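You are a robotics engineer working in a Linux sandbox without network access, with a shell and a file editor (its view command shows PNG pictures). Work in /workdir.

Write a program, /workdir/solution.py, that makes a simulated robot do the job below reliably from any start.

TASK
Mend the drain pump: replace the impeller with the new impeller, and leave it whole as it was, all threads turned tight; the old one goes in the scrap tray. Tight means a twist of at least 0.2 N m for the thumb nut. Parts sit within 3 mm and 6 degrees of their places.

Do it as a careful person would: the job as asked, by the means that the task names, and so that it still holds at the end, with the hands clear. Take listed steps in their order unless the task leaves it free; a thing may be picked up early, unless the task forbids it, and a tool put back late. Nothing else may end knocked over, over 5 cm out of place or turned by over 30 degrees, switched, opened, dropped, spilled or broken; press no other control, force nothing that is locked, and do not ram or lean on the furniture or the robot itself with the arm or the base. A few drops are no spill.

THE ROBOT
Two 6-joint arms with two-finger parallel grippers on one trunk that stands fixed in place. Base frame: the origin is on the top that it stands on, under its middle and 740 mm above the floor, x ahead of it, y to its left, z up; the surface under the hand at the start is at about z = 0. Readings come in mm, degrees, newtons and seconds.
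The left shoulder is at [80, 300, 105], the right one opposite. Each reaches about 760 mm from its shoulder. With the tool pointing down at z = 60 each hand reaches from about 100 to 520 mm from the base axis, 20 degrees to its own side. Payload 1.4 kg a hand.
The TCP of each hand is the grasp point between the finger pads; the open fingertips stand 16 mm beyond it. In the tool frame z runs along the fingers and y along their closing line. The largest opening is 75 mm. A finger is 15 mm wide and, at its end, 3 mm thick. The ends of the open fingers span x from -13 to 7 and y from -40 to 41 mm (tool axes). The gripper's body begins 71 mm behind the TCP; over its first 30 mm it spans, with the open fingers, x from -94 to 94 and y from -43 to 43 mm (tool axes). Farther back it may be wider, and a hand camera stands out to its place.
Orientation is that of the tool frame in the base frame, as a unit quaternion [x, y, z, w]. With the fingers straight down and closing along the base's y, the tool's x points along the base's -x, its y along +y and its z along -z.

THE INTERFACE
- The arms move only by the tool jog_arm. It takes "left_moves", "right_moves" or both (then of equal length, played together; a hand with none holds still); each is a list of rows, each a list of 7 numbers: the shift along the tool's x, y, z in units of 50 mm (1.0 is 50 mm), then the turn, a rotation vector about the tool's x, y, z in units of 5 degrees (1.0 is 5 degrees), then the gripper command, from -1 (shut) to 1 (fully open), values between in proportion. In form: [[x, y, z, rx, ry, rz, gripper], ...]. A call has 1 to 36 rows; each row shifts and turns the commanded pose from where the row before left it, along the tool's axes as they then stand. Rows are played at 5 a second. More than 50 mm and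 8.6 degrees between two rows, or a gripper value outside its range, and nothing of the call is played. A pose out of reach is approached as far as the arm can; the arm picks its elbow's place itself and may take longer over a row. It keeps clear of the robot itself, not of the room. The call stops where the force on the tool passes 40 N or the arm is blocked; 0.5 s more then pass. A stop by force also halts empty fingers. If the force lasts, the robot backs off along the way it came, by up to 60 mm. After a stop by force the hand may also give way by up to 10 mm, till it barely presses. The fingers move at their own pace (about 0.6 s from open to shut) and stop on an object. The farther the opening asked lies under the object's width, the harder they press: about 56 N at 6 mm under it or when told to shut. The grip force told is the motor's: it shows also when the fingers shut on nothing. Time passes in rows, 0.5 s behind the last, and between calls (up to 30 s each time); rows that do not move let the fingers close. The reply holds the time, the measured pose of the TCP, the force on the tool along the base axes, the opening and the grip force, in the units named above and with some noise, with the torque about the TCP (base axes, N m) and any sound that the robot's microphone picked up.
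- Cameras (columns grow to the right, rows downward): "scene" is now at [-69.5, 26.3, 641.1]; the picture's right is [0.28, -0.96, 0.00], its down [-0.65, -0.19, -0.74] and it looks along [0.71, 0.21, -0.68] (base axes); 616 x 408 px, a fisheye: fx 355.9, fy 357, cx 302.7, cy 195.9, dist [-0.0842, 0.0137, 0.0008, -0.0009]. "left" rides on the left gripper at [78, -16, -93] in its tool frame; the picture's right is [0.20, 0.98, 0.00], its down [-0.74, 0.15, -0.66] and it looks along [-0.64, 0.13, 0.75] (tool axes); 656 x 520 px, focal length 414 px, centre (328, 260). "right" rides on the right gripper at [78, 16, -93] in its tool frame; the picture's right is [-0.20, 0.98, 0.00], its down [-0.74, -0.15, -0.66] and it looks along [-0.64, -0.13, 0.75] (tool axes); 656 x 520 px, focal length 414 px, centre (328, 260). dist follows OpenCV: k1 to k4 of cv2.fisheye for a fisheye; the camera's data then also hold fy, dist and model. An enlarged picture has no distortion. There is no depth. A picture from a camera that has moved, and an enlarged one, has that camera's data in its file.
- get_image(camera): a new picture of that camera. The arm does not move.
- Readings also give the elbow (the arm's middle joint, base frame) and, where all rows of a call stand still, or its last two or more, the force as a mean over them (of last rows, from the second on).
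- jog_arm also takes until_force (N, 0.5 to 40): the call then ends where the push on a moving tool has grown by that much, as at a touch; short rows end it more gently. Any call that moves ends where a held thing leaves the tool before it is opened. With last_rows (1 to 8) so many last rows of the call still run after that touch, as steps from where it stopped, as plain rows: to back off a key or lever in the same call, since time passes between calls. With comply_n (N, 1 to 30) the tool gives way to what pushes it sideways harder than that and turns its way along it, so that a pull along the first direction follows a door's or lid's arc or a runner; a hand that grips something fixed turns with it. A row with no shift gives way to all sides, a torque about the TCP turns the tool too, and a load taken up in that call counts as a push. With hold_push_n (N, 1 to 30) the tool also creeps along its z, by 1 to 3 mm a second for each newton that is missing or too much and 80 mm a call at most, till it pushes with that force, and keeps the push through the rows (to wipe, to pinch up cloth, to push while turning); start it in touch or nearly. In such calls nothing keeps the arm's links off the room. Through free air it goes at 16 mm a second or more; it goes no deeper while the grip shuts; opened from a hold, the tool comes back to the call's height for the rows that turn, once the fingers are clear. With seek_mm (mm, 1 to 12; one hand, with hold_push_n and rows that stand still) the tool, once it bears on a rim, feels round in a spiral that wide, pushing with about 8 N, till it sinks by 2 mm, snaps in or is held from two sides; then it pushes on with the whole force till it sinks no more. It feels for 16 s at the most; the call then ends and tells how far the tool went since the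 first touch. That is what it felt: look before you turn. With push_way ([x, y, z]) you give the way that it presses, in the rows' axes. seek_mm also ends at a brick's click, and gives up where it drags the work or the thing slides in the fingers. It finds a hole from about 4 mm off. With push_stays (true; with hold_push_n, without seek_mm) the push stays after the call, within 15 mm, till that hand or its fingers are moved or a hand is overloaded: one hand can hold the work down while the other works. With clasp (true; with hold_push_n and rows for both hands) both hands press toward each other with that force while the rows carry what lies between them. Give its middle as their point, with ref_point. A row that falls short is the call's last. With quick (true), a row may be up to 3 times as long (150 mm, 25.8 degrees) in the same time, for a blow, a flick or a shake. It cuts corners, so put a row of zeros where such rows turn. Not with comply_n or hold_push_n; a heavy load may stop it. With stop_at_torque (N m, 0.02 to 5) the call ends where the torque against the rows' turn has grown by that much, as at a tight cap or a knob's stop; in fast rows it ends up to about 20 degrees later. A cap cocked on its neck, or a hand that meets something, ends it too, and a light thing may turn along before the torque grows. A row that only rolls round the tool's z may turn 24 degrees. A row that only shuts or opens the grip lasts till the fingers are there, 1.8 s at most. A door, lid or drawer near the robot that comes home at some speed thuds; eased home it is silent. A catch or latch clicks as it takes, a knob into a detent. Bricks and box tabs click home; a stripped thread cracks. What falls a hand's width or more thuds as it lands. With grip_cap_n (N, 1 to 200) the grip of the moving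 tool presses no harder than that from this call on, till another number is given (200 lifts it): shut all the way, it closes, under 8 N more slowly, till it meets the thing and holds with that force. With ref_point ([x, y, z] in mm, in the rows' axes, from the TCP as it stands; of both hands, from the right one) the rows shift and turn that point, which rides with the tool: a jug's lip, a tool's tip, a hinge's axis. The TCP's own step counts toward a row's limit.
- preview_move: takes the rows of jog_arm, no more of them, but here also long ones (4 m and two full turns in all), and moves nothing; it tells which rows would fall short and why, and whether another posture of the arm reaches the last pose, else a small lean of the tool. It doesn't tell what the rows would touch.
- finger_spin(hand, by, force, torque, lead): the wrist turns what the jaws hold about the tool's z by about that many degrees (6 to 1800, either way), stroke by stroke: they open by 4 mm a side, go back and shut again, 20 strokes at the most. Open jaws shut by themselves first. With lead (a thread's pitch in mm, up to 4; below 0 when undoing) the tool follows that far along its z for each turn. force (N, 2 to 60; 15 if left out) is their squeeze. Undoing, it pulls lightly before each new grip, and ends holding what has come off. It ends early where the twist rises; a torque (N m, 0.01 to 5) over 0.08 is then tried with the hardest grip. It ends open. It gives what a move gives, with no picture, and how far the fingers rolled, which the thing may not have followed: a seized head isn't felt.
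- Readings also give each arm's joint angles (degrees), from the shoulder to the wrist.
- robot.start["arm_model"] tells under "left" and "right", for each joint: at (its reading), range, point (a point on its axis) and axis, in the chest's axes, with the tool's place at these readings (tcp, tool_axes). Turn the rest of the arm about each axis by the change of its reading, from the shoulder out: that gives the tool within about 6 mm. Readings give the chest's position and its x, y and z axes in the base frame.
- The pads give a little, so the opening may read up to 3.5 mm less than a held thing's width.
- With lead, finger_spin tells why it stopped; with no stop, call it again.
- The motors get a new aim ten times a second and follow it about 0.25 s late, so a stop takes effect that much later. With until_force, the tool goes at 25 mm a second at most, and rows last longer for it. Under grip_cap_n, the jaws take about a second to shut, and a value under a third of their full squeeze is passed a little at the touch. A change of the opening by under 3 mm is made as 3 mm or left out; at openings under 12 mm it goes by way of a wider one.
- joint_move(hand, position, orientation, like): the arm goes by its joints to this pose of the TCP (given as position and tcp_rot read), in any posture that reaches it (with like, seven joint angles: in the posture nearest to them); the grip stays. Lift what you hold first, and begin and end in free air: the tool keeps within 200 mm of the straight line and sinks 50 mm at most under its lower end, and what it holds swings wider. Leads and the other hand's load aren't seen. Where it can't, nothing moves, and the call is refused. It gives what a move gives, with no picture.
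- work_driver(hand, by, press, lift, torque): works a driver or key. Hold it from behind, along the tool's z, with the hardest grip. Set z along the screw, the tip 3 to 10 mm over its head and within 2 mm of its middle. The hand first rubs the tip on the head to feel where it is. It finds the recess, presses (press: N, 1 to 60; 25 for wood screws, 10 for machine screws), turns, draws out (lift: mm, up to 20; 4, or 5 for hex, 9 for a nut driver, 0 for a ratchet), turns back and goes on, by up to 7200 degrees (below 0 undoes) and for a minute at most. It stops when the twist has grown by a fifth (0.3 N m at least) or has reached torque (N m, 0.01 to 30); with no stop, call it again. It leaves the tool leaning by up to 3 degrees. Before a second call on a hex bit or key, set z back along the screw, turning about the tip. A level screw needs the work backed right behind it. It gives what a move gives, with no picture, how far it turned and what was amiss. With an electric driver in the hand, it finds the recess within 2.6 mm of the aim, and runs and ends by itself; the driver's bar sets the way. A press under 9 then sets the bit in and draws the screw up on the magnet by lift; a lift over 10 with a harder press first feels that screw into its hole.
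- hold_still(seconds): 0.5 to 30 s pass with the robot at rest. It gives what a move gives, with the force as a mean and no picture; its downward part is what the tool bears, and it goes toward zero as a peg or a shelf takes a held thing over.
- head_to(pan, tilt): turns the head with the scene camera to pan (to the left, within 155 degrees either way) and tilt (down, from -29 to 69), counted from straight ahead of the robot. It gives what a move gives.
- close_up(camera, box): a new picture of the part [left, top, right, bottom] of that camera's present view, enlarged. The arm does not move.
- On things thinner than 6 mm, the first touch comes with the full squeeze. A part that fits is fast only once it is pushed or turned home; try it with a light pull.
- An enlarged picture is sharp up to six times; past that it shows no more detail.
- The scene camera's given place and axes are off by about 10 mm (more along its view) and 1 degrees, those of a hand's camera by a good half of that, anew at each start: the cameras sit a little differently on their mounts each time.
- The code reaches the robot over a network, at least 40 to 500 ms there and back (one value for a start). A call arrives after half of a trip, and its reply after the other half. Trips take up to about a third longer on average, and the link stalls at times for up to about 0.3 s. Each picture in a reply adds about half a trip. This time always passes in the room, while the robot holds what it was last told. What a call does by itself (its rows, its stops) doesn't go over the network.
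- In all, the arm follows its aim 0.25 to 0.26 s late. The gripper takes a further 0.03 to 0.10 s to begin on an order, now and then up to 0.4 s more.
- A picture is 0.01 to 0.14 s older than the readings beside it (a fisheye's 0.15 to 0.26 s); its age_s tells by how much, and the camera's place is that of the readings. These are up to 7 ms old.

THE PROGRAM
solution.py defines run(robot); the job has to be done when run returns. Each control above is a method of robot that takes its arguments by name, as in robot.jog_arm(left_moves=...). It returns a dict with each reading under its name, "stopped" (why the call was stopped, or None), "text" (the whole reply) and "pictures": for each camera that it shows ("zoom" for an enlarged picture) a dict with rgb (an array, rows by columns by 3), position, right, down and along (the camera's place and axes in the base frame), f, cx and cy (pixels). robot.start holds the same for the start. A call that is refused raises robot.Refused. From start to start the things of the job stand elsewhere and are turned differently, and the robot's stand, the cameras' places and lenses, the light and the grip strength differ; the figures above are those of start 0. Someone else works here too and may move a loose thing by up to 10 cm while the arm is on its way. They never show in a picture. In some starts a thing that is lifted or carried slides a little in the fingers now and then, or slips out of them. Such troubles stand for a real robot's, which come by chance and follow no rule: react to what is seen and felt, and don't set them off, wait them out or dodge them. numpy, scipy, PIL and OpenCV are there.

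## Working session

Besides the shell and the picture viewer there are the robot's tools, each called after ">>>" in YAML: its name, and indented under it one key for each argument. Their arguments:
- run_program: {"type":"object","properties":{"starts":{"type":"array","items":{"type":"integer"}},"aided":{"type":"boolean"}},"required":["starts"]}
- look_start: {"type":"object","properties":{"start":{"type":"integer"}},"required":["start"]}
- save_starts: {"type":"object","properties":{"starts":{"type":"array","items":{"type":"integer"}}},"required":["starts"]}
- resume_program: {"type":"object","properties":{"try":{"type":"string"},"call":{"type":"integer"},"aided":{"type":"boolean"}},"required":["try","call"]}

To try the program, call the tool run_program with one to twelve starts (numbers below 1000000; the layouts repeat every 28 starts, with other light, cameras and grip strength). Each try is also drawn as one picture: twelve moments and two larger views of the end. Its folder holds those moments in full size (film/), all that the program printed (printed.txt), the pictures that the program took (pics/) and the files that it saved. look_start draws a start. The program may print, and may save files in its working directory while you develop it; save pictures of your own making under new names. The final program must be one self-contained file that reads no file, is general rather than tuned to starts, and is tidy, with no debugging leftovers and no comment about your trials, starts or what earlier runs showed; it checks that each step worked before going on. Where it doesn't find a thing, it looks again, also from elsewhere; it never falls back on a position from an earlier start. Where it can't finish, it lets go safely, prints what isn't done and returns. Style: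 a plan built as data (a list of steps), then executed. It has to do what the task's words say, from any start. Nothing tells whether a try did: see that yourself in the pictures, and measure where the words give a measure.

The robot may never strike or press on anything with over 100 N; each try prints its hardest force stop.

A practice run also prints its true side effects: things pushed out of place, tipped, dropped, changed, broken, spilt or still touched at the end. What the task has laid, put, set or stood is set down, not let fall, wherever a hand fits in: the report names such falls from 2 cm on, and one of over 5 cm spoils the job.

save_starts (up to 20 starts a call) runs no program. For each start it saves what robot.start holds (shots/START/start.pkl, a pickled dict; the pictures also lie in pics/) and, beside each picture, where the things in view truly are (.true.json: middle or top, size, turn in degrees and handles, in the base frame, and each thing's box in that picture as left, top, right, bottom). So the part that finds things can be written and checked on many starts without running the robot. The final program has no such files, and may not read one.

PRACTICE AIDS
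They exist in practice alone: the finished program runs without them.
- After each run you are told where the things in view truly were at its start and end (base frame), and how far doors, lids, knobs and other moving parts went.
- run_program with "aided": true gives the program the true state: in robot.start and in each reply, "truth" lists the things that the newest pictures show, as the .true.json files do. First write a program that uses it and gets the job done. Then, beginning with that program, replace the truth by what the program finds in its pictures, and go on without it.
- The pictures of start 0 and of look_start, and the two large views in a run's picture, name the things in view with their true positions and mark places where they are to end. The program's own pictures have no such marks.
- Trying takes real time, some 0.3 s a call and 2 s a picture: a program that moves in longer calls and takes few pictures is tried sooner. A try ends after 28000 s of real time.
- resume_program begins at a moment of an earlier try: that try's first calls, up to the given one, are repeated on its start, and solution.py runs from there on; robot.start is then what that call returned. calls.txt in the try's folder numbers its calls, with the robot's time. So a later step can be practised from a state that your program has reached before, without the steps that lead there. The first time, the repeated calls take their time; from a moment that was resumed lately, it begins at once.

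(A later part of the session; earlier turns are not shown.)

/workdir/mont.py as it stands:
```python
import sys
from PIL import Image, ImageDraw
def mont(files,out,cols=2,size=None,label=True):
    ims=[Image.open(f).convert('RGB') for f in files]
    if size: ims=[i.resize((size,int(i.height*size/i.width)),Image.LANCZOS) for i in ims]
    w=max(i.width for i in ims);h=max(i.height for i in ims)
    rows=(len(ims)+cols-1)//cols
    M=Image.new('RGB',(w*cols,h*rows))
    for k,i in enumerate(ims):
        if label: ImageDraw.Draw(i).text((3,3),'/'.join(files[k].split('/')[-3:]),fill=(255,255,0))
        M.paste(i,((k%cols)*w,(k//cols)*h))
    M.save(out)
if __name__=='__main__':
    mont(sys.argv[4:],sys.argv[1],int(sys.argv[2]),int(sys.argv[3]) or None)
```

```bash
cd /workdir && awk '/==== STEP 11/,/==== STEP 12/' runs/030_start9/log.txt | cut -c1-330 | head -70; sed -n 1,60p runs/030_start9/log.txt | cut -c1-250
```

```text
==== STEP 11 fit new impeller at call 328 t470.1 wall 751
  > choose_grasp new impeller  
  < choose_grasp ['right', (array([ 6., -5., 32.]), -40)]
  > come_down right new impeller 
#329 t475.7 jog_ar l n16 [226.4, 394.0, 150.5] F [1.4, -0.5, -2.7] [0.04, -0.09, -0.1] w 32.0 0.1 
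#330 t483.7 jog_ar r n31 [-63.3, -134.3, 279.2] F [-3.9, -1.4, 2.3] [-0.13, -0.06, -0.09] w 32.4 0.1 
#331 t486.1 jog_ar r n9 [-23.1, -122.8, 89.9] F [-1.0, 1.2, 2.7] [0.05, 0.02, 0.06] w 32.4 0.1  right hand out of reach, approached as far as the arm can: row 9 (row 9: the arm would meet the robot's body; short by 7.0 mm and 2.0 degrees)
#332 t486.9 joint_ r n0 [-23.8, -122.8, 90.4] F [0.4, 0.6, 0.7] [-0.03, 0.0, -0.06] w 32.4 0.1 {'like': [115.8, -12.0, 0.0, 122.1, 77.3, 105.0, 105.5]}
!! fit new impeller: the right arm was stopped (out of reach)
  > recover
  > withdraw left
  > withdraw right
  > choose_grasp new impeller  
  < choose_grasp ['right', (array([ 6., -5., 32.]), -40)]
  > come_down right new impeller 
#333 t488.7 jog_ar r n1 [-24.1, -127.7, 88.0] F [2.1, 0.8, 6.0] [0.11, 0.59, 0.12] w 32.4 0.1 
#334 get_image {'camera': 'right'}
   fit 334.1 sight score 0.78 n 146 moved [-5.7   9.8   6.38 -1.15  0.92 -0.03] sd [0.85 1.09 1.34 0.85 0.71 0.68] 0.7s
#335 t490.8 jog_ar r n3 [-15.2, -130.9, 55.7] F [-1.3, 3.7, 2.8] [-0.11, 0.37, -0.05] w 32.4 0.1 
#336 get_image {'camera': 'right'}
   fit 336.1 sight score 0.72 n 194 moved [ 1.65 -2.73 -0.14 -0.33 -0.12  0.22] sd [0.6  0.71 0.77 0.57 0.49 0.56] 0.7s
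#337 t492.9 jog_ar r n3 [-15.8, -130.9, 36.5] F [2.4, 2.9, 5.7] [-0.14, 0.65, 0.06] w 32.4 0.0 
#338 get_image {'camera': 'right'}
   fit 338.1 sight score 0.64 n 196 moved [-0.58 -0.21 -0.58  0.    0.03  0.05] sd [0.57 0.67 0.57 0.54 0.44 0.5 ] 0.1s
#339 t494.1 jog_ar r n1 [-14.9, -132.4, 35.4] F [0.0, -3.4, 2.6] [0.02, 0.18, -0.05] w 32.4 0.0 
#340 t494.9 jog_ar r n1 [-14.1, -132.4, 33.9] F [0.6, -3.6, 0.8] [-0.01, 0.09, -0.02] w 32.4 0.0 
#341 t495.7 jog_ar r n1 [-12.7, -130.1, 33.9] F [-0.7, -0.2, 1.5] [-0.02, -0.03, -0.02] w 32.4 0.0 
#342 t496.5 jog_ar r n1 [-12.4, -131.7, 34.0] F [0.6, -3.0, -1.5] [0.13, 0.03, -0.09] w 32.4 0.0 
#343 t497.5 jog_ar r n1 [-13.2, -131.7, 34.1] F [1.6, -1.2, -0.4] [0.05, 0.02, -0.01] w 14.0 53.6 
#344 t498.3 jog_ar r n1 [-13.3, -132.3, 42.0] F [1.7, -1.1, -3.9] [0.06, 0.06, 0.03] w 14.0 53.2 
  > lift_off right new impeller 
#345 t500.1 jog_ar r n6 [-11.6, -133.1, 88.3] F [0.2, 0.5, -2.3] [0.02, 0.02, 0.05] w 13.7 52.9 
#346 get_image {'camera': 'right'}
   fit 346.1 measure score 0.78 n 145 moved [-0.25  0.77  0.17 -0.09 -0.15  0.16] sd [0.42 0.5  0.53 0.76 0.7  0.53] 0.1s
  > choose_spin new impeller  
  < choose_spin [np.float64(11.4635346691452), (array([  91., -103.,   64.]), -30)]
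  > carry new impeller 
#347 t506.1 jog_ar r n24 [42.4, -58.9, 213.8] F [-0.3, 2.6, 1.2] [-0.15, 0.08, -0.02] w 13.7 53.1 
#348 t507.8 jog_ar r n5 [107.1, -109.1, 183.7] F [-1.6, -0.8, -1.9] [0.03, -0.06, -0.1] w 13.7 53.5 
  > slip_on new impeller 
  > gauge right 
#349 get_image {'camera': 'right'}
   fit 349.1 sight score 0.76 n 358 moved [-10.93   8.21  -5.43   2.04   1.98  -0.18] sd [0.52 0.24 0.64 0.17 0.18 0.18] 1.0s
   fit 349.2 measure score 0.78 n 141 moved [-0.8   0.74 -0.87 -0.19  0.08  0.14] sd [0.45 0.56 0.58 0.8  0.75 0.55] 0.1s
    miss [   6.12   -1.2    90.21    0.11   -2.68 -119.58]
  > line_up new impeller 
#350 t511.3 jog_ar r n8 [105.8, -114.7, 122.0] F [-0.9, 3.0, 3.1] [-0.09, -0.03, -0.04] w 13.7 52.8 
  > gauge right
#351 get_image {'camera': 'right'}
   fit 351.1 sight score 0.66 n 437 moved [ 1.54  0.54  0.2   0.35  0.19 -0.63] sd [0.28 0.1  0.29 0.1  0.16 0.14] 0.3s
   fit 351.2 measure score 0.83 n 114 moved [ 0.19 -0.25  0.04 -0.09  0.05  0.07] sd [0.47 0.66 0.62 0.78 0.83 0.62] 0.1s
    miss [  -1.79    0.06   27.76   -0.42   -0.65 -119.45]
#352 t512.8 jog_ar r n1 [105.4, -115.0, 112.2] F [1.8, 1.2, 2.6] [-0.08, -0.01, 0.08] w 13.7 52.6 
  > gauge right
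#353 get_image {'camera': 'right'}
   fit 353.1 sight score 0.66 n 456 moved [ 0.17 -0.16  0.1   0.    0.02 -0.13] sd [0.26 0.09 0.26 0.08 0.15 0.13] 0.3s
   fit 353.2 measure score 0.80 n 115 moved [ 0.06 -0.03  0.02  0.04 -0.13  0.13] sd [0.48 0.67 0.62 0.81 0.83 0.63] 0.1s
    miss [  -2.6     0.82   17.69   -0.85    0.38 -119.62]
#354 t514.2 jog_ar r n1 [105.7, -114.4, 113.3] F [1.6, 1.8, 0.7] [-0.08, 0.02, 0.06] w 13.7 53.0 
#355 t515.0 jog_ar r n1 [106.1, -113.7, 114.7] F [-0.2, 1.4, 0.1] [-0.06, 0.04, 0.01] w 13.7 52.7 
#356 t515.8 jog_ar r n1 [106.2, -112.6, 114.8] F [-1.5, -0.8, -0.2] [-0.04, -0.01, -0.04] w 13.7 52.6 
#357 t516.6 jog_ar r n1 [105.5, -112.6, 114.8] F [0.6, -0.4, -0.8] [0.01, -0.01, 0.03] w 13.7 52.3 
  > gauge right
#358 get_image {'camera': 'right'}
   fit 358.1 sight score 0.63 n 445 moved [0.17 0.79 0.04 0.13 0.06 0.01] sd [0.24 0.09 0.25 0.09 0.13 0.13] 0.3s
   fit 358.2 measure score 0.81 n 114 moved [ 0.01 -0.01  0.02 -0.07 -0.    0.  ] sd [0.48 0.67 0.63 0.82 0.85 0.63] 0.1s
    miss [   0.6    -0.24   20.6     0.6    -0.8  -119.82]
#359 t518.1 jog_ar r n1 [105.4, -112.1, 105.3] F [-0.4, -2.2, -1.6] [0.05, 0.02, 0.01] w 13.7 52.3 
#360 t519.0 jog_ar r n1 [105.4, -112.7, 101.9] F [1.1, 4.6, 3.4] [-0.1, -0.02, -0.07] w 13.7 52.3 
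#361 t519.8 jog_ar r n1 [105.9, -113.0, 97.3] F [-1.1, 1.1, 2.5] [-0.11, 0.0, -0.04] w 13.7 52.9 
==== STEP 0 look round pump, scrap tray, leaflet, new impeller at call 0 t0.0 wall 0
#1 head_to {'pan': 0, 'tilt': 60}
#2 get_image {'camera': 'scene'}
  > search_view pump scene 
#3 close_up {'camera': 'scene', 'box': [294, 160, 479, 345]}
   fit 3.1 examine score 0.93 n 351 moved [ -15.61  -22.37    9.91    0.18   -0.03 -145.83] sd [0.4  0.58 1.59 0.24 0.18 0.25] 8.0s
   fit 3.1 examine score 0.82 n 606 moved [ 1.61  3.42  9.95  0.33  0.14 -0.15] sd [0.25 0.31 0.85 0.11 0.09 0.12] 5.9s
  > search_view scrap tray scene 
#4 close_up {'camera': 'scene', 'box': [183, 133, 326, 276]}
   fit 4.1 examine score 0.67 n 80 moved [-0.85 11.65 -0.22  0.35  0.15 60.22] sd [ 5.63  2.57 13.59  1.65  1.92  0.73] 2.1s
   fit 4.1 examine score 0.78 n 252 moved [  5.51   2.71 -13.5   -0.23  -0.09  -0.39] sd [0.6  0.35 1.12 0.57 0.45 0.25] 2.0s
  > search_view leaflet scene 
#5 close_up {'camera': 'scene', 'box': [0, 4, 403, 408]}
   fit 5.1 examine score 0.37 n 121 moved [-87.89  69.69  -6.01  -0.25   0.49 -12.35] sd [1.38 5.06 3.59 1.95 0.98 1.47] 0.6s
   fit 5.1 examine score 0.43 n 120 moved [-2.32  3.53  1.6   0.06  0.75  0.3 ] sd [1.38 4.6  3.34 1.98 1.08 1.75] 0.4s
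#6 close_up {'camera': 'scene', 'box': [91, 0, 458, 367]}
   fit 6.1 examine score 0.72 n 141 moved [-133.62    1.71   23.61    0.47   -0.79   -7.13] sd [1.71 5.13 3.11 1.98 1.18 2.29] 0.7s
   fit 6.1 examine score 0.70 n 213 moved [ 20.67 -19.29  22.72   0.39  -1.52  -2.26] sd [0.94 3.93 2.53 1.96 0.79 1.57] 0.9s
#7 close_up {'camera': 'scene', 'box': [208, 0, 616, 408]}
   fit 7.1 examine score 0.18 n 112 moved [-4.19 -3.2   0.73  0.25  0.15 -1.48] sd [3.92 6.3  4.4  1.63 1.77 2.14] 0.7s
   fit 7.1 examine score 0.37 n 111 moved [ 24.15 -14.18   3.03  -0.24  -0.78   5.77] sd [4.51 4.23 3.86 1.47 1.43 1.71] 0.5s
  > search_view new impeller scene 
#8 close_up {'camera': 'scene', 'box': [335, 294, 422, 381]}
   fit 8.1 examine score 0.92 n 218 moved [-1.18 -7.17 14.16  0.25 -0.39 20.13] sd [0.22 0.57 2.35 0.56 0.54 0.33] 1.0s
   fit 8.1 examine score 0.93 n 218 moved [-1.12 -3.12 14.16  0.18 -0.42  0.  ] sd [0.22 0.57 2.35 0.56 0.54 0.33] 0.7s
   BELIEF [('pump', [96.4, -105.9, 0.0], 90), ('scrap tra', [253.4, 96.1, 0.0], -14), ('leaflet', [502.3, 187.4, 0.0], -93), ('new impel', [-17.5, -126.8, 0.0], -132), ('old impel', [96.4, -105.9, 64.0], 90), ('volute', [96.4, -105.9, 65.0], 90), ('l
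   offsets [array([0., 0., 0., 0., 0., 0.]), array([0., 0., 0., 0., 0., 0.])]
   TRUTH [('pump volute', [100.0, -94.0, 80.0], 90.0, 0), ('lint chamber', [100.0, -107.0, 112.0], 90.0, 0), ('new impeller', [-12.0, -121.0, 12.0], 108.0, 0), ('thumb nut', [100.0, -146.0, 132.0], 90.0, 0), ('thumb nut', [100.0, -54.0, 132.0], 90.0,
==== STEP 1 get bearings at call 8 t0.0 wall 42
#9 t21.1 jog_ar l n9 [224.9, 393.8, 148.9] F [4.0, 0.9, 3.7] [-0.08, 0.06, -0.1] w 74.9 0.1 
#10 t23.5 jog_ar r n9 [223.7, -394.1, 149.8] F [3.2, 0.4, 2.7] [0.03, 0.08, -0.08] w 74.9 0.0 
#11 get_image {'camera': 'right'}
   fit 11.1 find_eye score 0.98 n 128 moved [-8.88  1.2   7.42  0.26 -0.09 -0.28] sd [0.18 0.18 0.4  0.17 0.24 0.31] 0.2s
#12 get_image {'camera': 'left'}
   fit 12.1 find_eye score 1.00 n 125 moved [ 2.26 -3.48 -2.93 -0.43 -0.32  0.18] sd [0.15 0.19 0.34 0.18 0.22 0.31] 0.3s
#13 t31.8 jog_ar l n34 [202.7, 76.3, 139.5] F [-3.5, 3.9, -3.6] [0.06, -0.1, 0.12] w 74.9 0.1 
#14 get_image {'camera': 'left'}
   fit 14.1 sight score 0.82 n 473 moved [-11.89  -2.62   8.27  -2.27   2.92  -0.49] sd [0.51 0.35 0.29 0.18 0.2  0.26] 2.4s
   BELIEF [('pump', [90.6, -102.7, 0.0], 90), ('scrap tra', [247.6, 99.3, 0.0], -14), ('leaflet', [496.5, 190.6, 0.0], -93), ('new impel', [-23.3, -123.7, 0.0], -132), ('old impel', [90.6, -102.7, 64.0], 90), ('volute', [90.6, -102.7, 65.0], 90), ('l
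   offsets [array([-0.24,  0.26,  0.15,  2.8 ,  0.31,  1.34]), array([ 0.13,  0.  ,  0.  ,  0.03, -0.07, -0.03])]
   TRUTH [('seal ring', [100.0, -100.0, 62.0], 90.0, 0), ('pump volute', [100.0, -94.0, 80.0], 90.0, 0), ('lint chamber', [100.0, -107.0, 112.0], 90.0, 0), ('new impeller', [-12.0, -121.0, 12.0], 108.0, 0), ('thumb nut', [100.0, -146.0, 132.0], 90.0,
==== STEP 2 find scrap tray at call 14 t31.8 wall 59
   BELIEF [('pump', [90.6, -102.7, 0.0], 90), ('scrap tra', [247.6, 99.3, 0.0], -14), ('leaflet', [496.5, 190.6, 0.0], -93), ('new impel', [-23.3, -123.7, 0.0], -132), ('old impel', [90.6, -102.7, 64.0], 90), ('volute', [90.6, -102.7, 65.0], 90), ('l
   offsets [array([-0.24,  0.26,  0.15,  2.8 ,  0.31,  1.34]), array([ 0.13,  0.  ,  0.  ,  0.03, -0.07, -0.03])]
   TRUTH [('seal ring', [100.0, -100.0, 62.0], 90.0, 0), ('pump volute', [100.0, -94.0, 80.0], 90.0, 0), ('lint chamber', [100.0, -107.0, 112.0], 90.0, 0), ('new impeller', [-12.0, -121.0, 12.0], 108.0, 0), ('thumb nut', [100.0, -146.0, 132.0], 90.0,
==== STEP 3 find new impeller at call 14 t31.8 wall 59
   BELIEF [('pump', [90.6, -102.7, 0.0], 90), ('scrap tra', [247.6, 99.3, 0.0], -14), ('leaflet', [496.5, 190.6, 0.0], -93), ('new impel', [-23.3, -123.7, 0.0], -132), ('old impel', [90.6, -102.7, 64.0], 90), ('volute', [90.6, -102.7, 65.0], 90), ('l
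   offsets [array([-0.24,  0.26,  0.15,  2.8 ,  0.31,  1.34]), array([ 0.13,  0.  ,  0.  ,  0.03, -0.07, -0.03])]
   TRUTH [('seal ring', [100.0, -100.0, 62.0], 90.0, 0), ('pump volute', [100.0, -94.0, 80.0], 90.0, 0), ('lint chamber', [100.0, -107.0, 112.0], 90.0, 0), ('new impeller', [-12.0, -121.0, 12.0], 108.0, 0), ('thumb nut', [100.0, -146.0, 132.0], 90.0,
==== STEP 4 unscrew first thumb nut at call 14 t31.8 wall 59
  > choose_strokes first thumb nut
  < choose_strokes ['right', 10, np.float64(-72.04544482278177), np.float64(47.95455517721822)]
  > come_down right first thumb nut 
#15 t42.0 jog_ar l n34 [224.0, 394.2, 151.0] F [1.4, -0.2, 1.3] [-0.02, -0.11, -0.11] w 74.9 0.0 
#16 t45.9 jog_ar r n15 [206.4, -175.2, 211.4] F [-1.2, -2.4, -4.5] [0.1, -0.06, -0.06] w 42.1 0.0 
#17 t47.3 jog_ar r n4 [145.4, -154.0, 192.8] F [2.1, -0.8, 0.8] [0.06, -0.02, 0.04] w 42.1 0.0 
  > gauge right 
#18 get_image {'camera': 'right'}
   fit 18.1 sight score 0.76 n 367 moved [-9.17 -2.45 -1.58  2.54  1.37  1.45] sd [0.6  0.28 0.35 0.14 0.17 0.13] 2.4s
#19 t51.1 jog_ar r n3 [100.3, -156.4, 171.5] F [1.7, -0.2, 2.4] [-0.01, -0.1, -0.03] w 42.1 0.1 
```

```bash
cd /workdir && python mont.py /tmp/m.png 3 420 runs/030_start9/fit0005_1.jpg runs/030_start9/fit0006_1.jpg runs/030_start9/fit0007_1.jpg runs/030_start9/pics/001_scene.png runs/030_start9/film/10*.png runs/030_start9/film/11*.png; ls runs/030_start9/pics | head -5; grep -h -A3 "search_view leaflet" runs/0{27,28,29,30}_start*/log.txt | grep fit | cut -c1-110
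```

```text
000_left.json
000_left.png
000_right.json
000_right.png
000_scene.json
   fit 5.1 examine score 0.89 n 229 moved [ 41.88 -32.    -3.42   1.76   1.03  -9.14] sd [2.16 2.62 1.61 0.96 
   fit 5.1 examine score 0.85 n 329 moved [-1.26 11.93 -8.28  3.81  0.35 -1.49] sd [0.67 1.   0.69 0.47 0.37 0
   fit 5.1 examine score 0.92 n 179 moved [ 19.59 -25.84   2.59   0.21  -0.83   1.4 ] sd [1.85 2.25 1.56 1.29 
   fit 5.1 examine score 0.91 n 251 moved [-0.14 -1.77  2.17 -0.   -0.88 -0.04] sd [1.05 1.2  0.87 0.9  0.33 0
   fit 5.1 examine score 0.32 n 103 moved [-24.36  74.85  39.26   0.09   0.61  23.04] sd [3.97 7.49 4.91 1.94 
   fit 5.1 examine score 0.42 n 101 moved [-12.1   26.52  16.45   0.14   0.02   0.27] sd [2.87 8.23 4.88 1.98 
   fit 5.1 examine score 0.66 n 229 moved [ 44.89 -32.51 -12.11   1.23  -0.44 -12.87] sd [3.14 4.75 2.84 1.08 
   fit 5.1 examine score 0.82 n 290 moved [ 15.66 -35.84  13.61  -1.49   0.25   0.98] sd [0.86 1.01 0.75 0.76 
   fit 5.1 examine score 0.95 n 234 moved [ 63.49 -58.91   8.74   2.86   0.05  -7.07] sd [1.29 1.82 1.24 0.69 
   fit 5.1 examine score 0.86 n 301 moved [ 0.5  -5.31  7.8   2.88  0.54  0.51] sd [0.72 0.9  0.64 0.43 0.34 0
   fit 5.1 examine score 1.00 n 162 moved [ 85.59 -21.41  29.27   0.67  -0.3   12.72] sd [0.82 2.91 2.07 1.98 
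   fit 5.1 examine score 1.00 n 274 moved [-10.23 -26.88  29.46   0.62  -0.54  -0.37] sd [0.38 1.69 1.58 1.93 
   fit 5.1 examine score 0.37 n 121 moved [-87.89  69.69  -6.01  -0.25   0.49 -12.35] sd [1.38 5.06 3.59 1.95 
   fit 5.1 examine score 0.43 n 120 moved [-2.32  3.53  1.6   0.06  0.75  0.3 ] sd [1.38 4.6  3.34 1.98 1.08 1Traceback (most recent call last):
  File "/workdir/mont.py", line 14, in <module>
    mont(sys.argv[4:],sys.argv[1],int(sys.argv[2]),int(sys.argv[3]) or None)
    ~~~~^^^^^^^^^^^^^^^^^^^^^^^^^^^^^^^^^^^^^^^^^^^^^^^^^^^^^^^^^^^^^^^^^^^^
  File "/workdir/mont.py", line 4, in mont
    ims=[Image.open(f).convert('RGB') for f in files]
         ~~~~~~~~~~^^^
    fp = builtins.open(filename, "rb")
FileNotFoundError: [Errno 2] No such file or directory: 'runs/030_start9/pics/001_scene.png'
```

View /tmp/m.png

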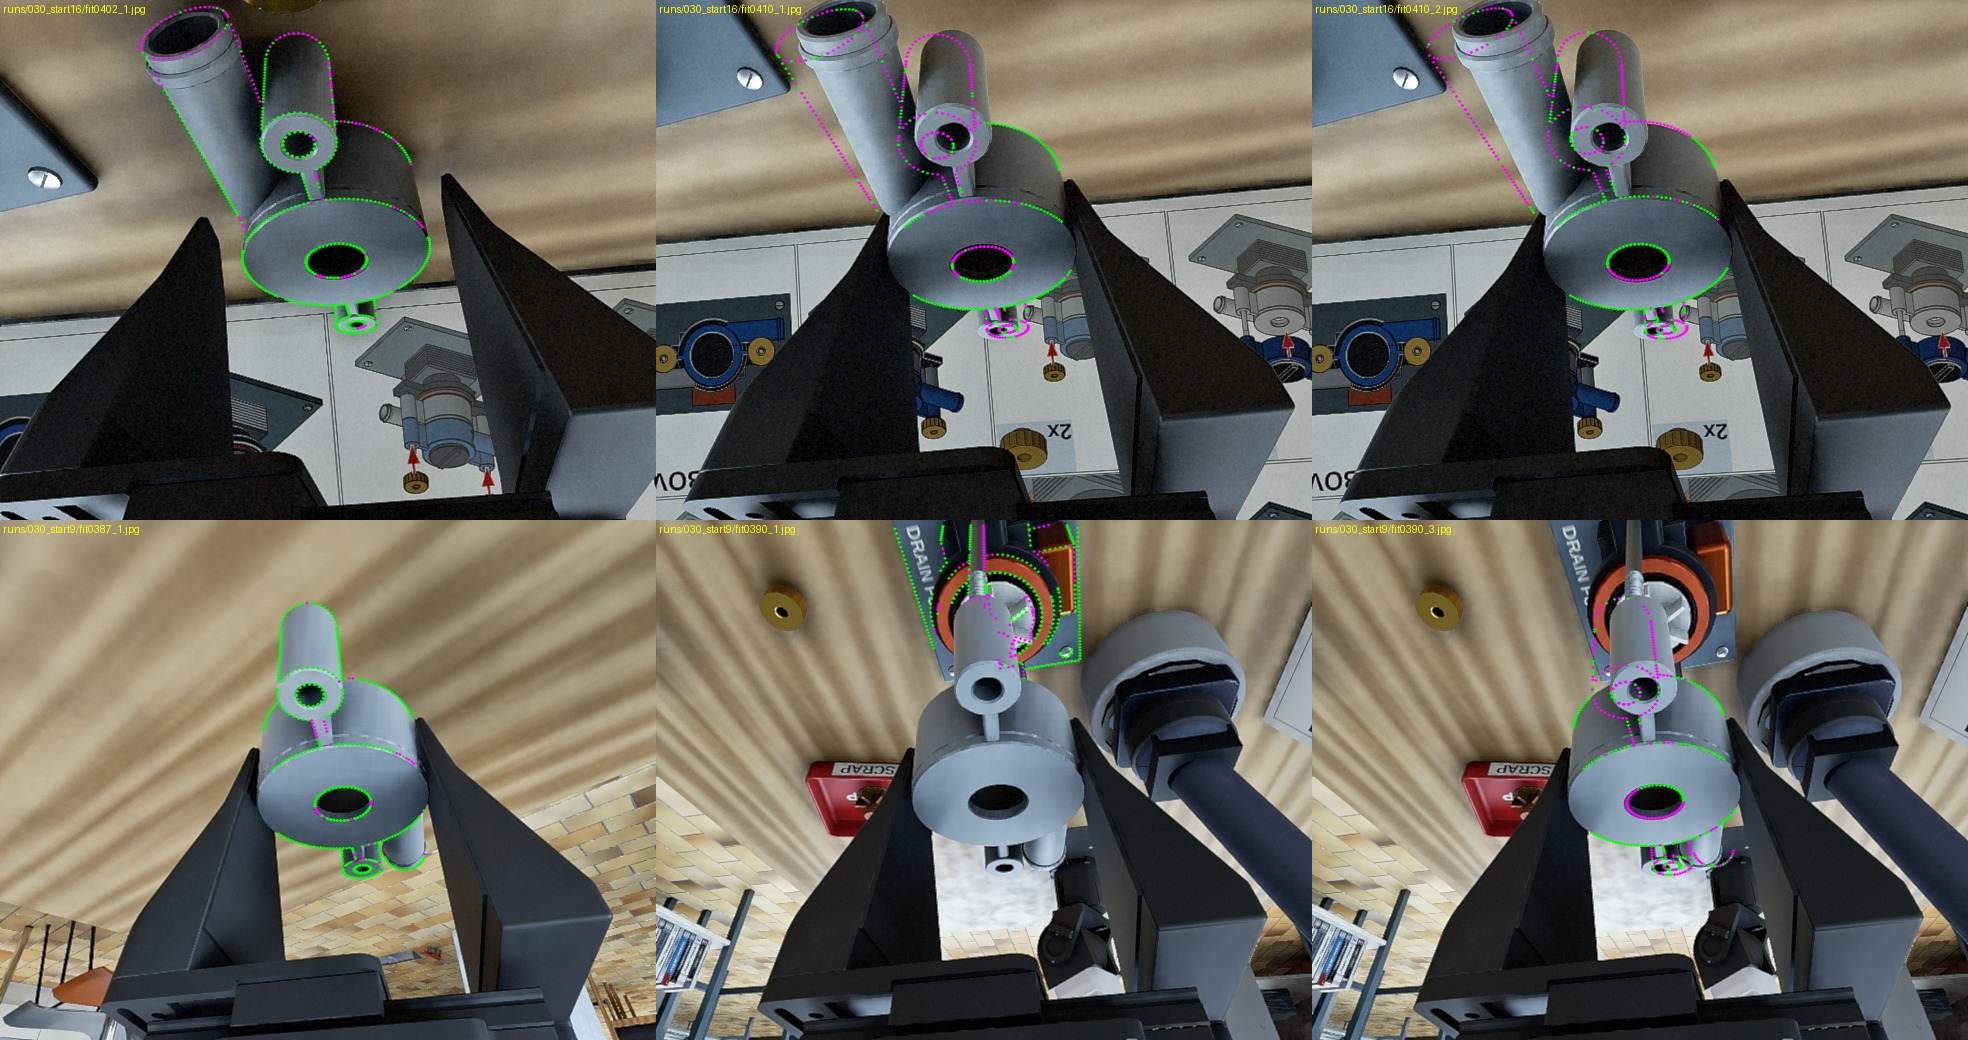

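```bash
cd /workdir && ls runs/030_start9/pics | grep png | head -8; python mont.py /tmp/m2.png 3 420 runs/030_start9/fit0005_1.jpg runs/030_start9/fit0006_1.jpg runs/030_start9/fit0007_1.jpg $(ls runs/030_start9/pics/*.png | sed -n 4p) runs/030_start9/film/00*.png runs/030_start9/film/11*.png
```

```text
000_left.png
000_right.png
000_scene.png
002_scene.png
003_zoom.png
004_zoom.png
006_zoom.png
007_zoom.png
```

View /tmp/m2.png

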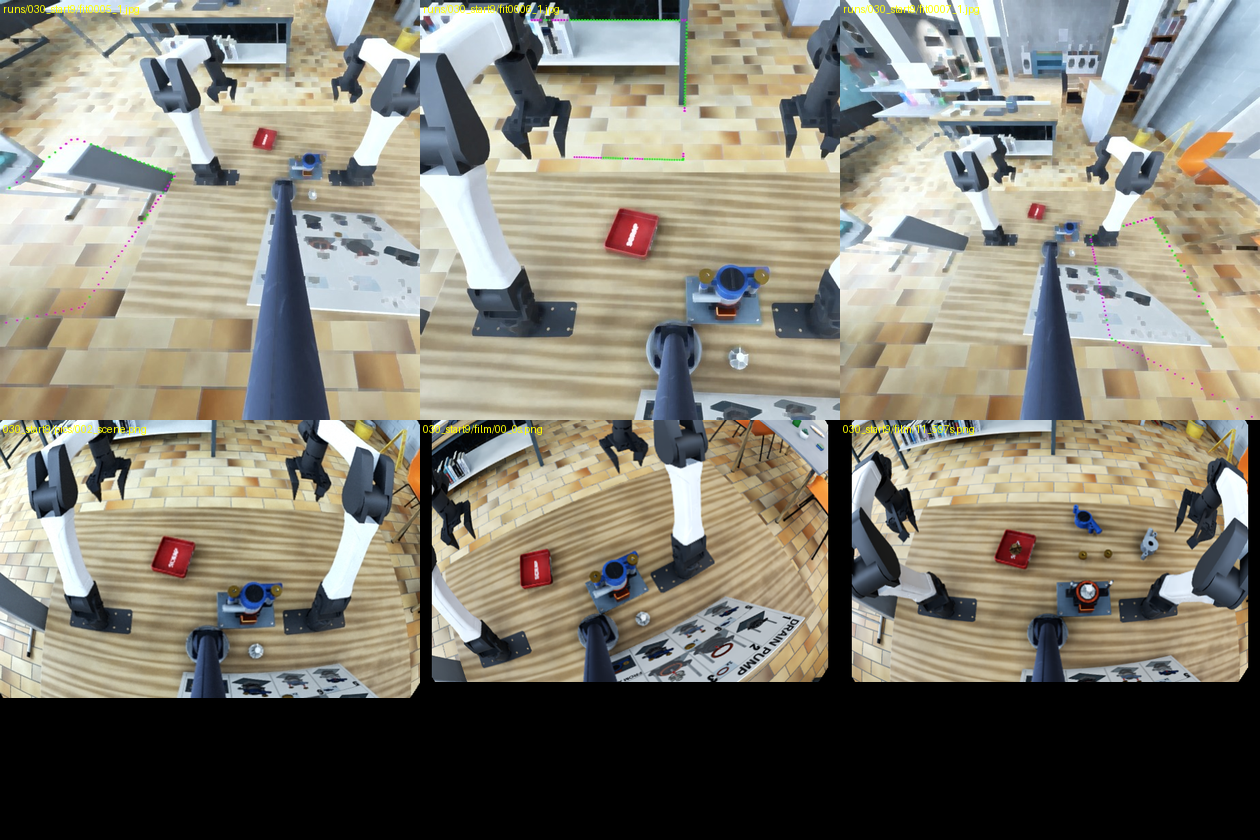

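```bash
cd /workdir && awk '/==== STEP 12/,/==== STEP 99/' runs/030_start16/log.txt | cut -c1-200 | head -48; echo; awk '/==== STEP 12/,/==== STEP 99/' runs/030_start9/log.txt | cut -c1-200 | sed -n 14,50p; echo;  awk '/==== STEP 11/,/==== STEP 12/' runs/030_start2/log.txt | cut -c1-200 | head -42
```

```text
==== STEP 12 fit volute at call 395 t550.8 wall 823
  > choose_grasp volute  
  < choose_grasp ['right', (array([ 7., -0., 26.]), 0)]
  > come_down right volute 
#396 t553.9 jog_ar r n9 [240.1, -61.7, 185.4] F [-1.7, -4.8, -3.5] [-0.06, 0.12, 0.11] w 74.8 0.1 
#397 t556.9 jog_ar r n12 [268.9, -5.1, 88.9] F [1.3, -0.7, 2.1] [-0.04, 0.1, 0.06] w 74.8 0.0 
#398 get_image {'camera': 'right'}
   fit 398.1 sight score 0.93 n 361 moved [ 0.6   0.79 -3.49  0.38 -0.34 -0.82] sd [0.35 0.16 0.35 0.34 0.26 0.15] 0.8s
#399 t559.1 jog_ar r n3 [267.5, -7.2, 57.3] F [-1.8, -3.1, 1.8] [-0.07, -0.01, 0.06] w 74.8 0.1 
#400 get_image {'camera': 'right'}
   fit 400.1 sight score 0.87 n 504 moved [ 0.33 -0.51  0.2  -0.01 -0.12 -0.18] sd [0.27 0.11 0.22 0.21 0.17 0.1 ] 1.0s
#401 t561.8 jog_ar r n4 [267.3, -6.7, 29.0] F [-0.8, -0.6, 2.2] [-0.09, 0.01, -0.01] w 74.8 0.0 
#402 get_image {'camera': 'right'}
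   fit 402.1 sight score 0.72 n 643 moved [-0.33 -0.17 -0.65  0.17  0.1   0.09] sd [0.2  0.09 0.13 0.16 0.12 0.09] 0.2s
#403 t563.0 jog_ar r n1 [267.1, -6.5, 29.0] F [-1.4, -1.6, 0.2] [-0.02, 0.06, -0.02] w 74.8 0.0 
#404 t563.8 jog_ar r n1 [266.1, -6.1, 27.5] F [-0.3, -1.8, 2.3] [-0.08, 0.07, 0.06] w 74.8 0.1 
#405 t564.6 jog_ar r n1 [267.2, -4.8, 28.2] F [1.5, -0.2, 0.3] [-0.09, 0.06, 0.04] w 74.8 0.1 
#406 t565.4 jog_ar r n1 [267.6, -4.0, 27.9] F [-0.3, -1.6, -0.3] [0.01, 0.03, 0.05] w 74.8 0.1 
#407 t566.5 jog_ar r n1 [267.8, -4.1, 28.0] F [-2.6, -3.2, -0.6] [0.0, 0.01, 0.02] w 55.0 50.1 
#408 t567.4 jog_ar r n1 [265.6, -6.5, 35.5] F [2.2, 1.8, -2.3] [0.05, -0.03, 0.03] w 55.0 49.9 
  > lift_off right volute 
#409 t569.2 jog_ar r n6 [266.3, -6.2, 82.0] F [1.4, 1.6, -1.2] [0.01, -0.03, 0.03] w 55.0 48.8 
#410 get_image {'camera': 'right'}
   fit 410.1 measure score 0.35 n 604 moved [0.15 0.16 0.53 0.01 1.04 0.99] sd [0.23 0.13 0.17 0.29 0.22 0.17] 0.2s
   fit 410.2 measure score 0.38 n 603 moved [0.32 0.22 0.42 0.07 2.21 2.33] sd [0.24 0.14 0.17 0.28 0.2  0.14] 1.2s
!! fit volute: the volute is not in the fingers as it should be
  > recover
  > withdraw left
  > withdraw right
  > choose_spin volute  
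  < choose_spin [np.float64(17.44104199329096), (array([ 212., -149.,   65.]), -88)]
  > carry volute 
#411 t575.7 jog_ar r n20 [290.7, -33.0, 241.4] F [2.0, 3.4, 1.1] [-0.1, 0.1, -0.04] w 55.0 49.5 
#412 t577.1 jog_ar r n4 [238.1, -109.5, 195.6] F [2.9, 4.2, 3.4] [0.02, -0.07, -0.02] w 55.0 49.0 
  > gauge right 
#413 get_image {'camera': 'right'}
   fit 413.1 sight score 0.87 n 79 moved [ 2.48  6.35  1.16  0.94 -0.14 -0.24] sd [1.11 1.13 1.68 0.3  0.4  1.07] 0.4s
   fit 413.2 measure score 0.42 n 600 moved [-0.39  0.14 -0.04  0.55  1.55  0.27] sd [0.18 0.12 0.14 0.29 0.18 0.17] 0.2s
   fit 413.3 measure score 0.46 n 602 moved [-0.64  0.06 -0.12 -0.27  2.55  1.93] sd [0.17 0.12 0.13 0.28 0.17 0.14] 1.1s
!! fit volute: the volute is not in the fingers as it should be
  > recover
  > withdraw left
  > withdraw right
  > choose_spin volute  
  < choose_spin [np.float64(17.44104199329096), (array([ 212., -149.,   65.]), -88)]
  > carry volute 
#414 t580.0 jog_ar r n2 [202.7, -152.1, 180.7] F [-2.4, 0.6, -2.5] [0.04, -0.14, -0.13] w 55.0 49.1 
  > slip_on volute 

   fit 380.1 sight score 0.90 n 525 moved [ 0.87  0.1   0.26 -0.04 -0.08 -0.01] sd [0.26 0.1  0.18 0.19 0.13 0.09] 0.2s
#381 t545.2 jog_ar r n1 [259.1, -317.4, 21.2] F [2.7, -0.4, -0.5] [0.01, 0.04, -0.07] w 74.9 0.0 
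#382 t546.0 jog_ar r n1 [259.2, -317.1, 21.2] F [0.0, 0.7, -1.6] [-0.01, 0.02, -0.01] w 74.9 0.1 
#383 t546.8 jog_ar r n1 [260.0, -317.0, 21.1] F [-1.5, -0.6, 0.3] [0.0, 0.08, 0.01] w 74.9 0.0 
#384 t547.8 jog_ar r n1 [260.2, -317.1, 21.1] F [-0.1, 0.0, -0.7] [-0.01, 0.04, 0.02] w 55.1 53.5 
#385 t548.6 jog_ar r n1 [257.7, -316.4, 30.0] F [-0.2, -0.8, -4.5] [0.0, -0.04, 0.03] w 55.1 53.4 
  > lift_off right volute 
#386 t550.4 jog_ar r n6 [258.4, -316.3, 73.8] F [1.2, -0.8, -0.8] [0.01, 0.01, 0.05] w 55.1 53.7 
#387 get_image {'camera': 'right'}
   fit 387.1 measure score 0.91 n 481 moved [ 0.84  0.28 -0.2   0.2  -0.2  -0.15] sd [0.26 0.11 0.19 0.22 0.13 0.09] 0.2s
  > choose_spin volute  
  < choose_spin [np.float64(18.243834536419286), (array([  91., -103.,   65.]), 90)]
  > carry volute 
#388 t554.8 jog_ar r n15 [170.6, -72.8, 202.9] F [-0.7, -3.3, -4.3] [0.1, -0.06, 0.01] w 54.7 50.0 
#389 t556.0 jog_ar r n3 [107.3, -112.5, 171.3] F [2.9, 3.4, 2.2] [0.09, -0.08, 0.02] w 54.7 50.1 
  > slip_on volute 
  > gauge right 
#390 get_image {'camera': 'right'}
   fit 390.1 sight score 0.75 n 414 moved [-3.2   8.77  1.62  1.75  0.06 -0.61] sd [0.39 0.13 0.53 0.14 0.19 0.2 ] 1.7s
   fit 390.2 measure score 0.43 n 472 moved [-1.27  0.14 -0.19  0.03  0.42 -1.01] sd [0.34 0.16 0.25 0.33 0.22 0.16] 0.2s
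   fit 390.3 measure score 0.44 n 472 moved [-1.65 -0.01 -0.03 -0.42  1.09 -1.15] sd [0.33 0.15 0.26 0.33 0.22 0.15] 1.0s
!! fit volute: the volute is not in the fingers as it should be
  > recover
  > withdraw left
  > withdraw right
  > choose_spin volute  
  < choose_spin [np.float64(15.06778659172602), (array([  91., -103.,   65.]), 90)]
  > carry volute 
#391 t559.9 jog_ar r n1 [105.1, -114.6, 172.1] F [-1.7, -0.4, -4.6] [0.03, -0.04, -0.01] w 54.7 50.8 
  > slip_on volute 
  > gauge right 
#392 get_image {'camera': 'right'}
   fit 392.1 sight score 0.74 n 434 moved [-0.81  0.18  0.2   0.13  0.15 -0.13] sd [0.31 0.11 0.44 0.11 0.16 0.16] 1.7s
   fit 392.2 measure score 0.43 n 472 moved [-1.26  0.13 -0.23  0.01  0.45 -0.96] sd [0.33 0.16 0.25 0.33 0.21 0.16] 0.2s
   fit 392.3 measure score 0.44 n 472 moved [-1.6   0.01 -0.03 -0.46  1.03 -1.  ] sd [0.33 0.17 0.26 0.34 0.23 0.16] 1.0s
!! fit volute: the volute is not in the fingers as it should be
  > recover

==== STEP 11 fit new impeller at call 378 t585.8 wall 886
  > choose_grasp new impeller  
  < choose_grasp ['left', (array([-3.,  6., 32.]), 120)]
  > come_down left new impeller 
#379 t591.9 jog_ar r n18 [224.3, -394.2, 148.0] F [1.6, 2.1, -0.6] [-0.02, 0.03, -0.04] w 32.0 0.0 
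#380 t595.7 jog_ar l n16 [277.4, 59.8, 85.3] F [-3.3, 4.2, -2.3] [0.07, 0.06, 0.07] w 32.5 0.1 
#381 get_image {'camera': 'left'}
   fit 381.1 sight score 0.81 n 155 moved [ 1.83 -3.6   0.93 -0.55  0.13  1.88] sd [0.7  0.97 1.32 0.67 0.65 0.68] 0.7s
#382 t597.7 jog_ar l n3 [279.5, 57.5, 49.5] F [0.5, -1.0, 3.5] [0.05, 0.05, -0.05] w 32.5 0.0 
#383 get_image {'camera': 'left'}
   fit 383.1 sight score 0.74 n 204 moved [ 0.54  0.32 -0.87 -0.08  0.18  0.24] sd [0.48 0.66 0.68 0.5  0.42 0.52] 0.7s
#384 t599.7 jog_ar l n3 [279.7, 57.1, 31.1] F [0.3, -0.2, 3.2] [0.07, 0.06, -0.06] w 32.5 0.0 
#385 get_image {'camera': 'left'}
   fit 385.1 sight score 0.75 n 210 moved [ 0.59 -0.41 -0.38  0.05 -0.02 -0.13] sd [0.38 0.51 0.44 0.46 0.41 0.48] 0.1s
#386 t600.7 jog_ar l n1 [282.4, 54.8, 31.8] F [1.6, -1.6, 1.0] [0.05, 0.06, 0.01] w 32.5 0.1 
#387 t601.5 jog_ar l n1 [283.4, 56.4, 31.5] F [1.8, -2.1, 2.1] [0.03, 0.03, 0.01] w 32.5 0.0 
#388 t602.4 jog_ar l n1 [284.7, 57.4, 31.5] F [2.1, -2.4, 0.3] [0.05, 0.03, 0.01] w 32.5 0.1 
#389 t603.4 jog_ar l n1 [284.9, 57.3, 31.6] F [0.9, -1.6, 1.3] [0.11, 0.04, -0.02] w 13.8 49.1 
#390 t604.2 jog_ar l n1 [282.4, 59.4, 36.8] F [-0.6, 0.7, -4.0] [-0.03, -0.07, -0.04] w 13.8 48.6 
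  > lift_off left new impeller 
#391 t606.1 jog_ar l n7 [283.4, 59.8, 83.7] F [-2.8, 2.8, -4.8] [-0.07, -0.07, 0.03] w 13.8 49.4 
#392 get_image {'camera': 'left'}
   fit 392.1 measure score 0.49 n 167 moved [ 0.24  1.74 -0.14 -0.07 -0.03 -0.17] sd [0.42 0.56 0.52 0.87 0.78 0.77] 0.1s
   fit 392.2 measure score 0.53 n 162 moved [ 3.83 -0.37 -4.24  3.48 -1.18 -2.1 ] sd [0.64 0.86 0.69 1.61 1.49 1.13] 0.7s
!! fit new impeller: the new impeller is not in the fingers as it should be
  > recover
  > withdraw left
  > withdraw right
  > choose_spin new impeller  
  < choose_spin [np.float64(19.364513539483426), (array([199.,  47.,  64.]), -29)]
  > carry new impeller 
#393 t609.1 jog_ar l n6 [291.7, 12.0, 231.1] F [4.9, -2.7, 1.9] [0.05, 0.09, -0.07] w 13.8 48.7 
#394 t610.5 jog_ar l n4 [248.7, 21.9, 200.6] F [-4.0, 3.3, -4.6] [-0.09, -0.08, 0.07] w 13.5 47.9 
  > gauge left 
#395 get_image {'camera': 'left'}
   fit 395.1 sight score 0.69 n 72 moved [ 1.64  3.2   2.07  0.19 -0.39  0.54] sd [1.74 1.09 1.71 0.33 0.43 0.96] 0.4s
   fit 395.2 measure score 0.36 n 171 moved [ 0.02  2.04 -1.71 -0.1  -0.17 -0.03] sd [0.58 0.76 0.89 0.91 0.85 0.83] 0.1s
   fit 395.3 measure score 0.55 n 183 moved [-0.5   3.73 -2.31  3.24 -2.5  -4.89] sd [0.59 0.88 0.63 1.97 1.49 1.27] 0.6s
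    miss [ 26.21  55.6  100.69   3.86 -14.05  68.66]
#396 t612.9 jog_ar l n3 [196.9, 41.7, 182.7] F [-2.2, 6.9, -6.8] [-0.08, -0.05, 0.02] w 13.5 47.9 
  > slip_on new impeller 
  > gauge left 
```

```bash
cd /workdir && python mont.py /tmp/m2.png 3 0 runs/030_start2/fit0385_1.jpg runs/030_start2/fit0392_1.jpg runs/030_start2/fit0392_2.jpg runs/030_start2/fit0395_3.jpg runs/030_start2/fit0397_2.jpg runs/030_start2/fit0399_2.jpg; awk '/==== STEP 11/,/==== STEP 12/' runs/030_start2/log.txt | cut -c1-200 | sed -n 43,75p
```

```text
#397 get_image {'camera': 'left'}
   fit 397.1 sight score 0.88 n 446 moved [-1.55 -3.89 -0.32 -0.89 -0.4   0.07] sd [0.29 0.15 0.37 0.12 0.12 0.14] 1.3s
   fit 397.2 measure score 0.56 n 171 moved [-0.09  0.15  0.12  0.16 -0.08 -0.26] sd [0.43 0.55 0.53 0.86 0.76 0.78] 0.1s
   fit 397.3 measure score 0.61 n 185 moved [-0.99 -0.51  0.12 -3.56  3.97 -1.96] sd [0.52 0.47 0.48 1.13 1.37 0.96] 0.6s
    miss [ 2.81 -1.51 83.55  1.26  0.52 59.57]
  > line_up new impeller 
#398 t617.1 jog_ar l n7 [199.0, 44.7, 125.0] F [0.8, -3.1, 2.6] [0.12, 0.05, 0.06] w 13.5 47.9 
  > gauge left
#399 get_image {'camera': 'left'}
   fit 399.1 sight score 0.82 n 471 moved [ 0.7  -0.5   0.16 -0.13 -0.12  0.02] sd [0.21 0.09 0.23 0.08 0.11 0.11] 0.3s
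   fit 399.2 measure score 0.51 n 158 moved [-0.71  0.03  0.27  0.02  0.01 -0.3 ] sd [0.53 0.69 0.63 0.85 0.87 0.83] 0.1s
   fit 399.3 measure score 0.68 n 158 moved [-1.55  0.62  0.45  0.62  3.06 -3.17] sd [0.87 1.04 0.77 1.4  1.85 0.87] 0.7s
    miss [-1.34 -1.87 26.21 -0.41  3.59 56.8 ]
#400 t619.3 jog_ar l n1 [199.5, 44.9, 117.7] F [4.4, -3.5, 2.1] [0.05, 0.09, -0.12] w 13.5 47.7 
  > gauge left
#401 get_image {'camera': 'left'}
   fit 401.1 sight score 0.76 n 469 moved [ 0.18 -0.02  0.66  0.09 -0.02  0.08] sd [0.21 0.08 0.21 0.07 0.11 0.1 ] 0.3s
   fit 401.2 measure score 0.68 n 160 moved [ 0.22  0.22  0.01  0.08 -0.06 -0.1 ] sd [0.54 0.6  0.51 0.73 0.84 0.69] 0.1s
   fit 401.3 measure score 0.77 n 155 moved [ 0.89 -0.17 -0.25 -1.98 -0.58 -3.24] sd [0.62 0.67 0.56 1.15 1.32 1.01] 0.7s
    miss [-0.59  1.42 18.08  0.22  0.31 60.33]
#402 t621.5 jog_ar l n1 [196.5, 43.2, 118.5] F [0.3, -0.4, -0.6] [-0.05, -0.01, 0.01] w 13.5 47.4 
#403 t622.2 jog_ar l n1 [196.7, 43.8, 119.1] F [2.1, -2.6, 1.8] [-0.03, -0.03, -0.04] w 13.5 47.8 
#404 t623.0 jog_ar l n1 [196.6, 44.9, 118.5] F [1.4, -0.5, 0.2] [-0.08, 0.0, -0.01] w 13.5 48.3 
#405 t623.8 jog_ar l n1 [197.8, 44.4, 118.6] F [0.6, -1.2, -0.3] [-0.01, 0.08, 0.07] w 13.5 48.4 
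  > gauge left
#406 get_image {'camera': 'left'}
   fit 406.1 sight score 0.79 n 465 moved [-0.22  0.63 -0.17  0.01  0.04 -0.03] sd [0.2  0.08 0.21 0.07 0.1  0.11] 0.4s
   fit 406.2 measure score 0.70 n 178 moved [-0.35  0.05  0.2   0.12 -0.03 -0.28] sd [0.48 0.53 0.46 0.7  0.79 0.62] 0.1s
   fit 406.3 measure score 0.74 n 176 moved [ 0.5  -0.7  -0.28 -2.66 -0.21 -4.08] sd [0.56 0.56 0.5  1.13 1.12 0.93] 0.7s
    miss [ 0.4  -2.03 19.33  0.28  0.11 59.49]
#407 t626.0 jog_ar l n1 [198.0, 44.4, 118.5] F [-0.3, -0.7, -0.6] [0.08, 0.04, -0.03] w 13.5 47.6 
#408 t626.7 jog_ar l n1 [199.5, 44.0, 119.1] F [-2.1, 0.3, -0.9] [0.03, -0.04, 0.0] w 13.5 47.2 
#409 t627.5 jog_ar l n1 [200.7, 45.0, 118.8] F [0.3, -0.9, 0.6] [-0.01, -0.02, 0.0] w 13.5 48.1 
```

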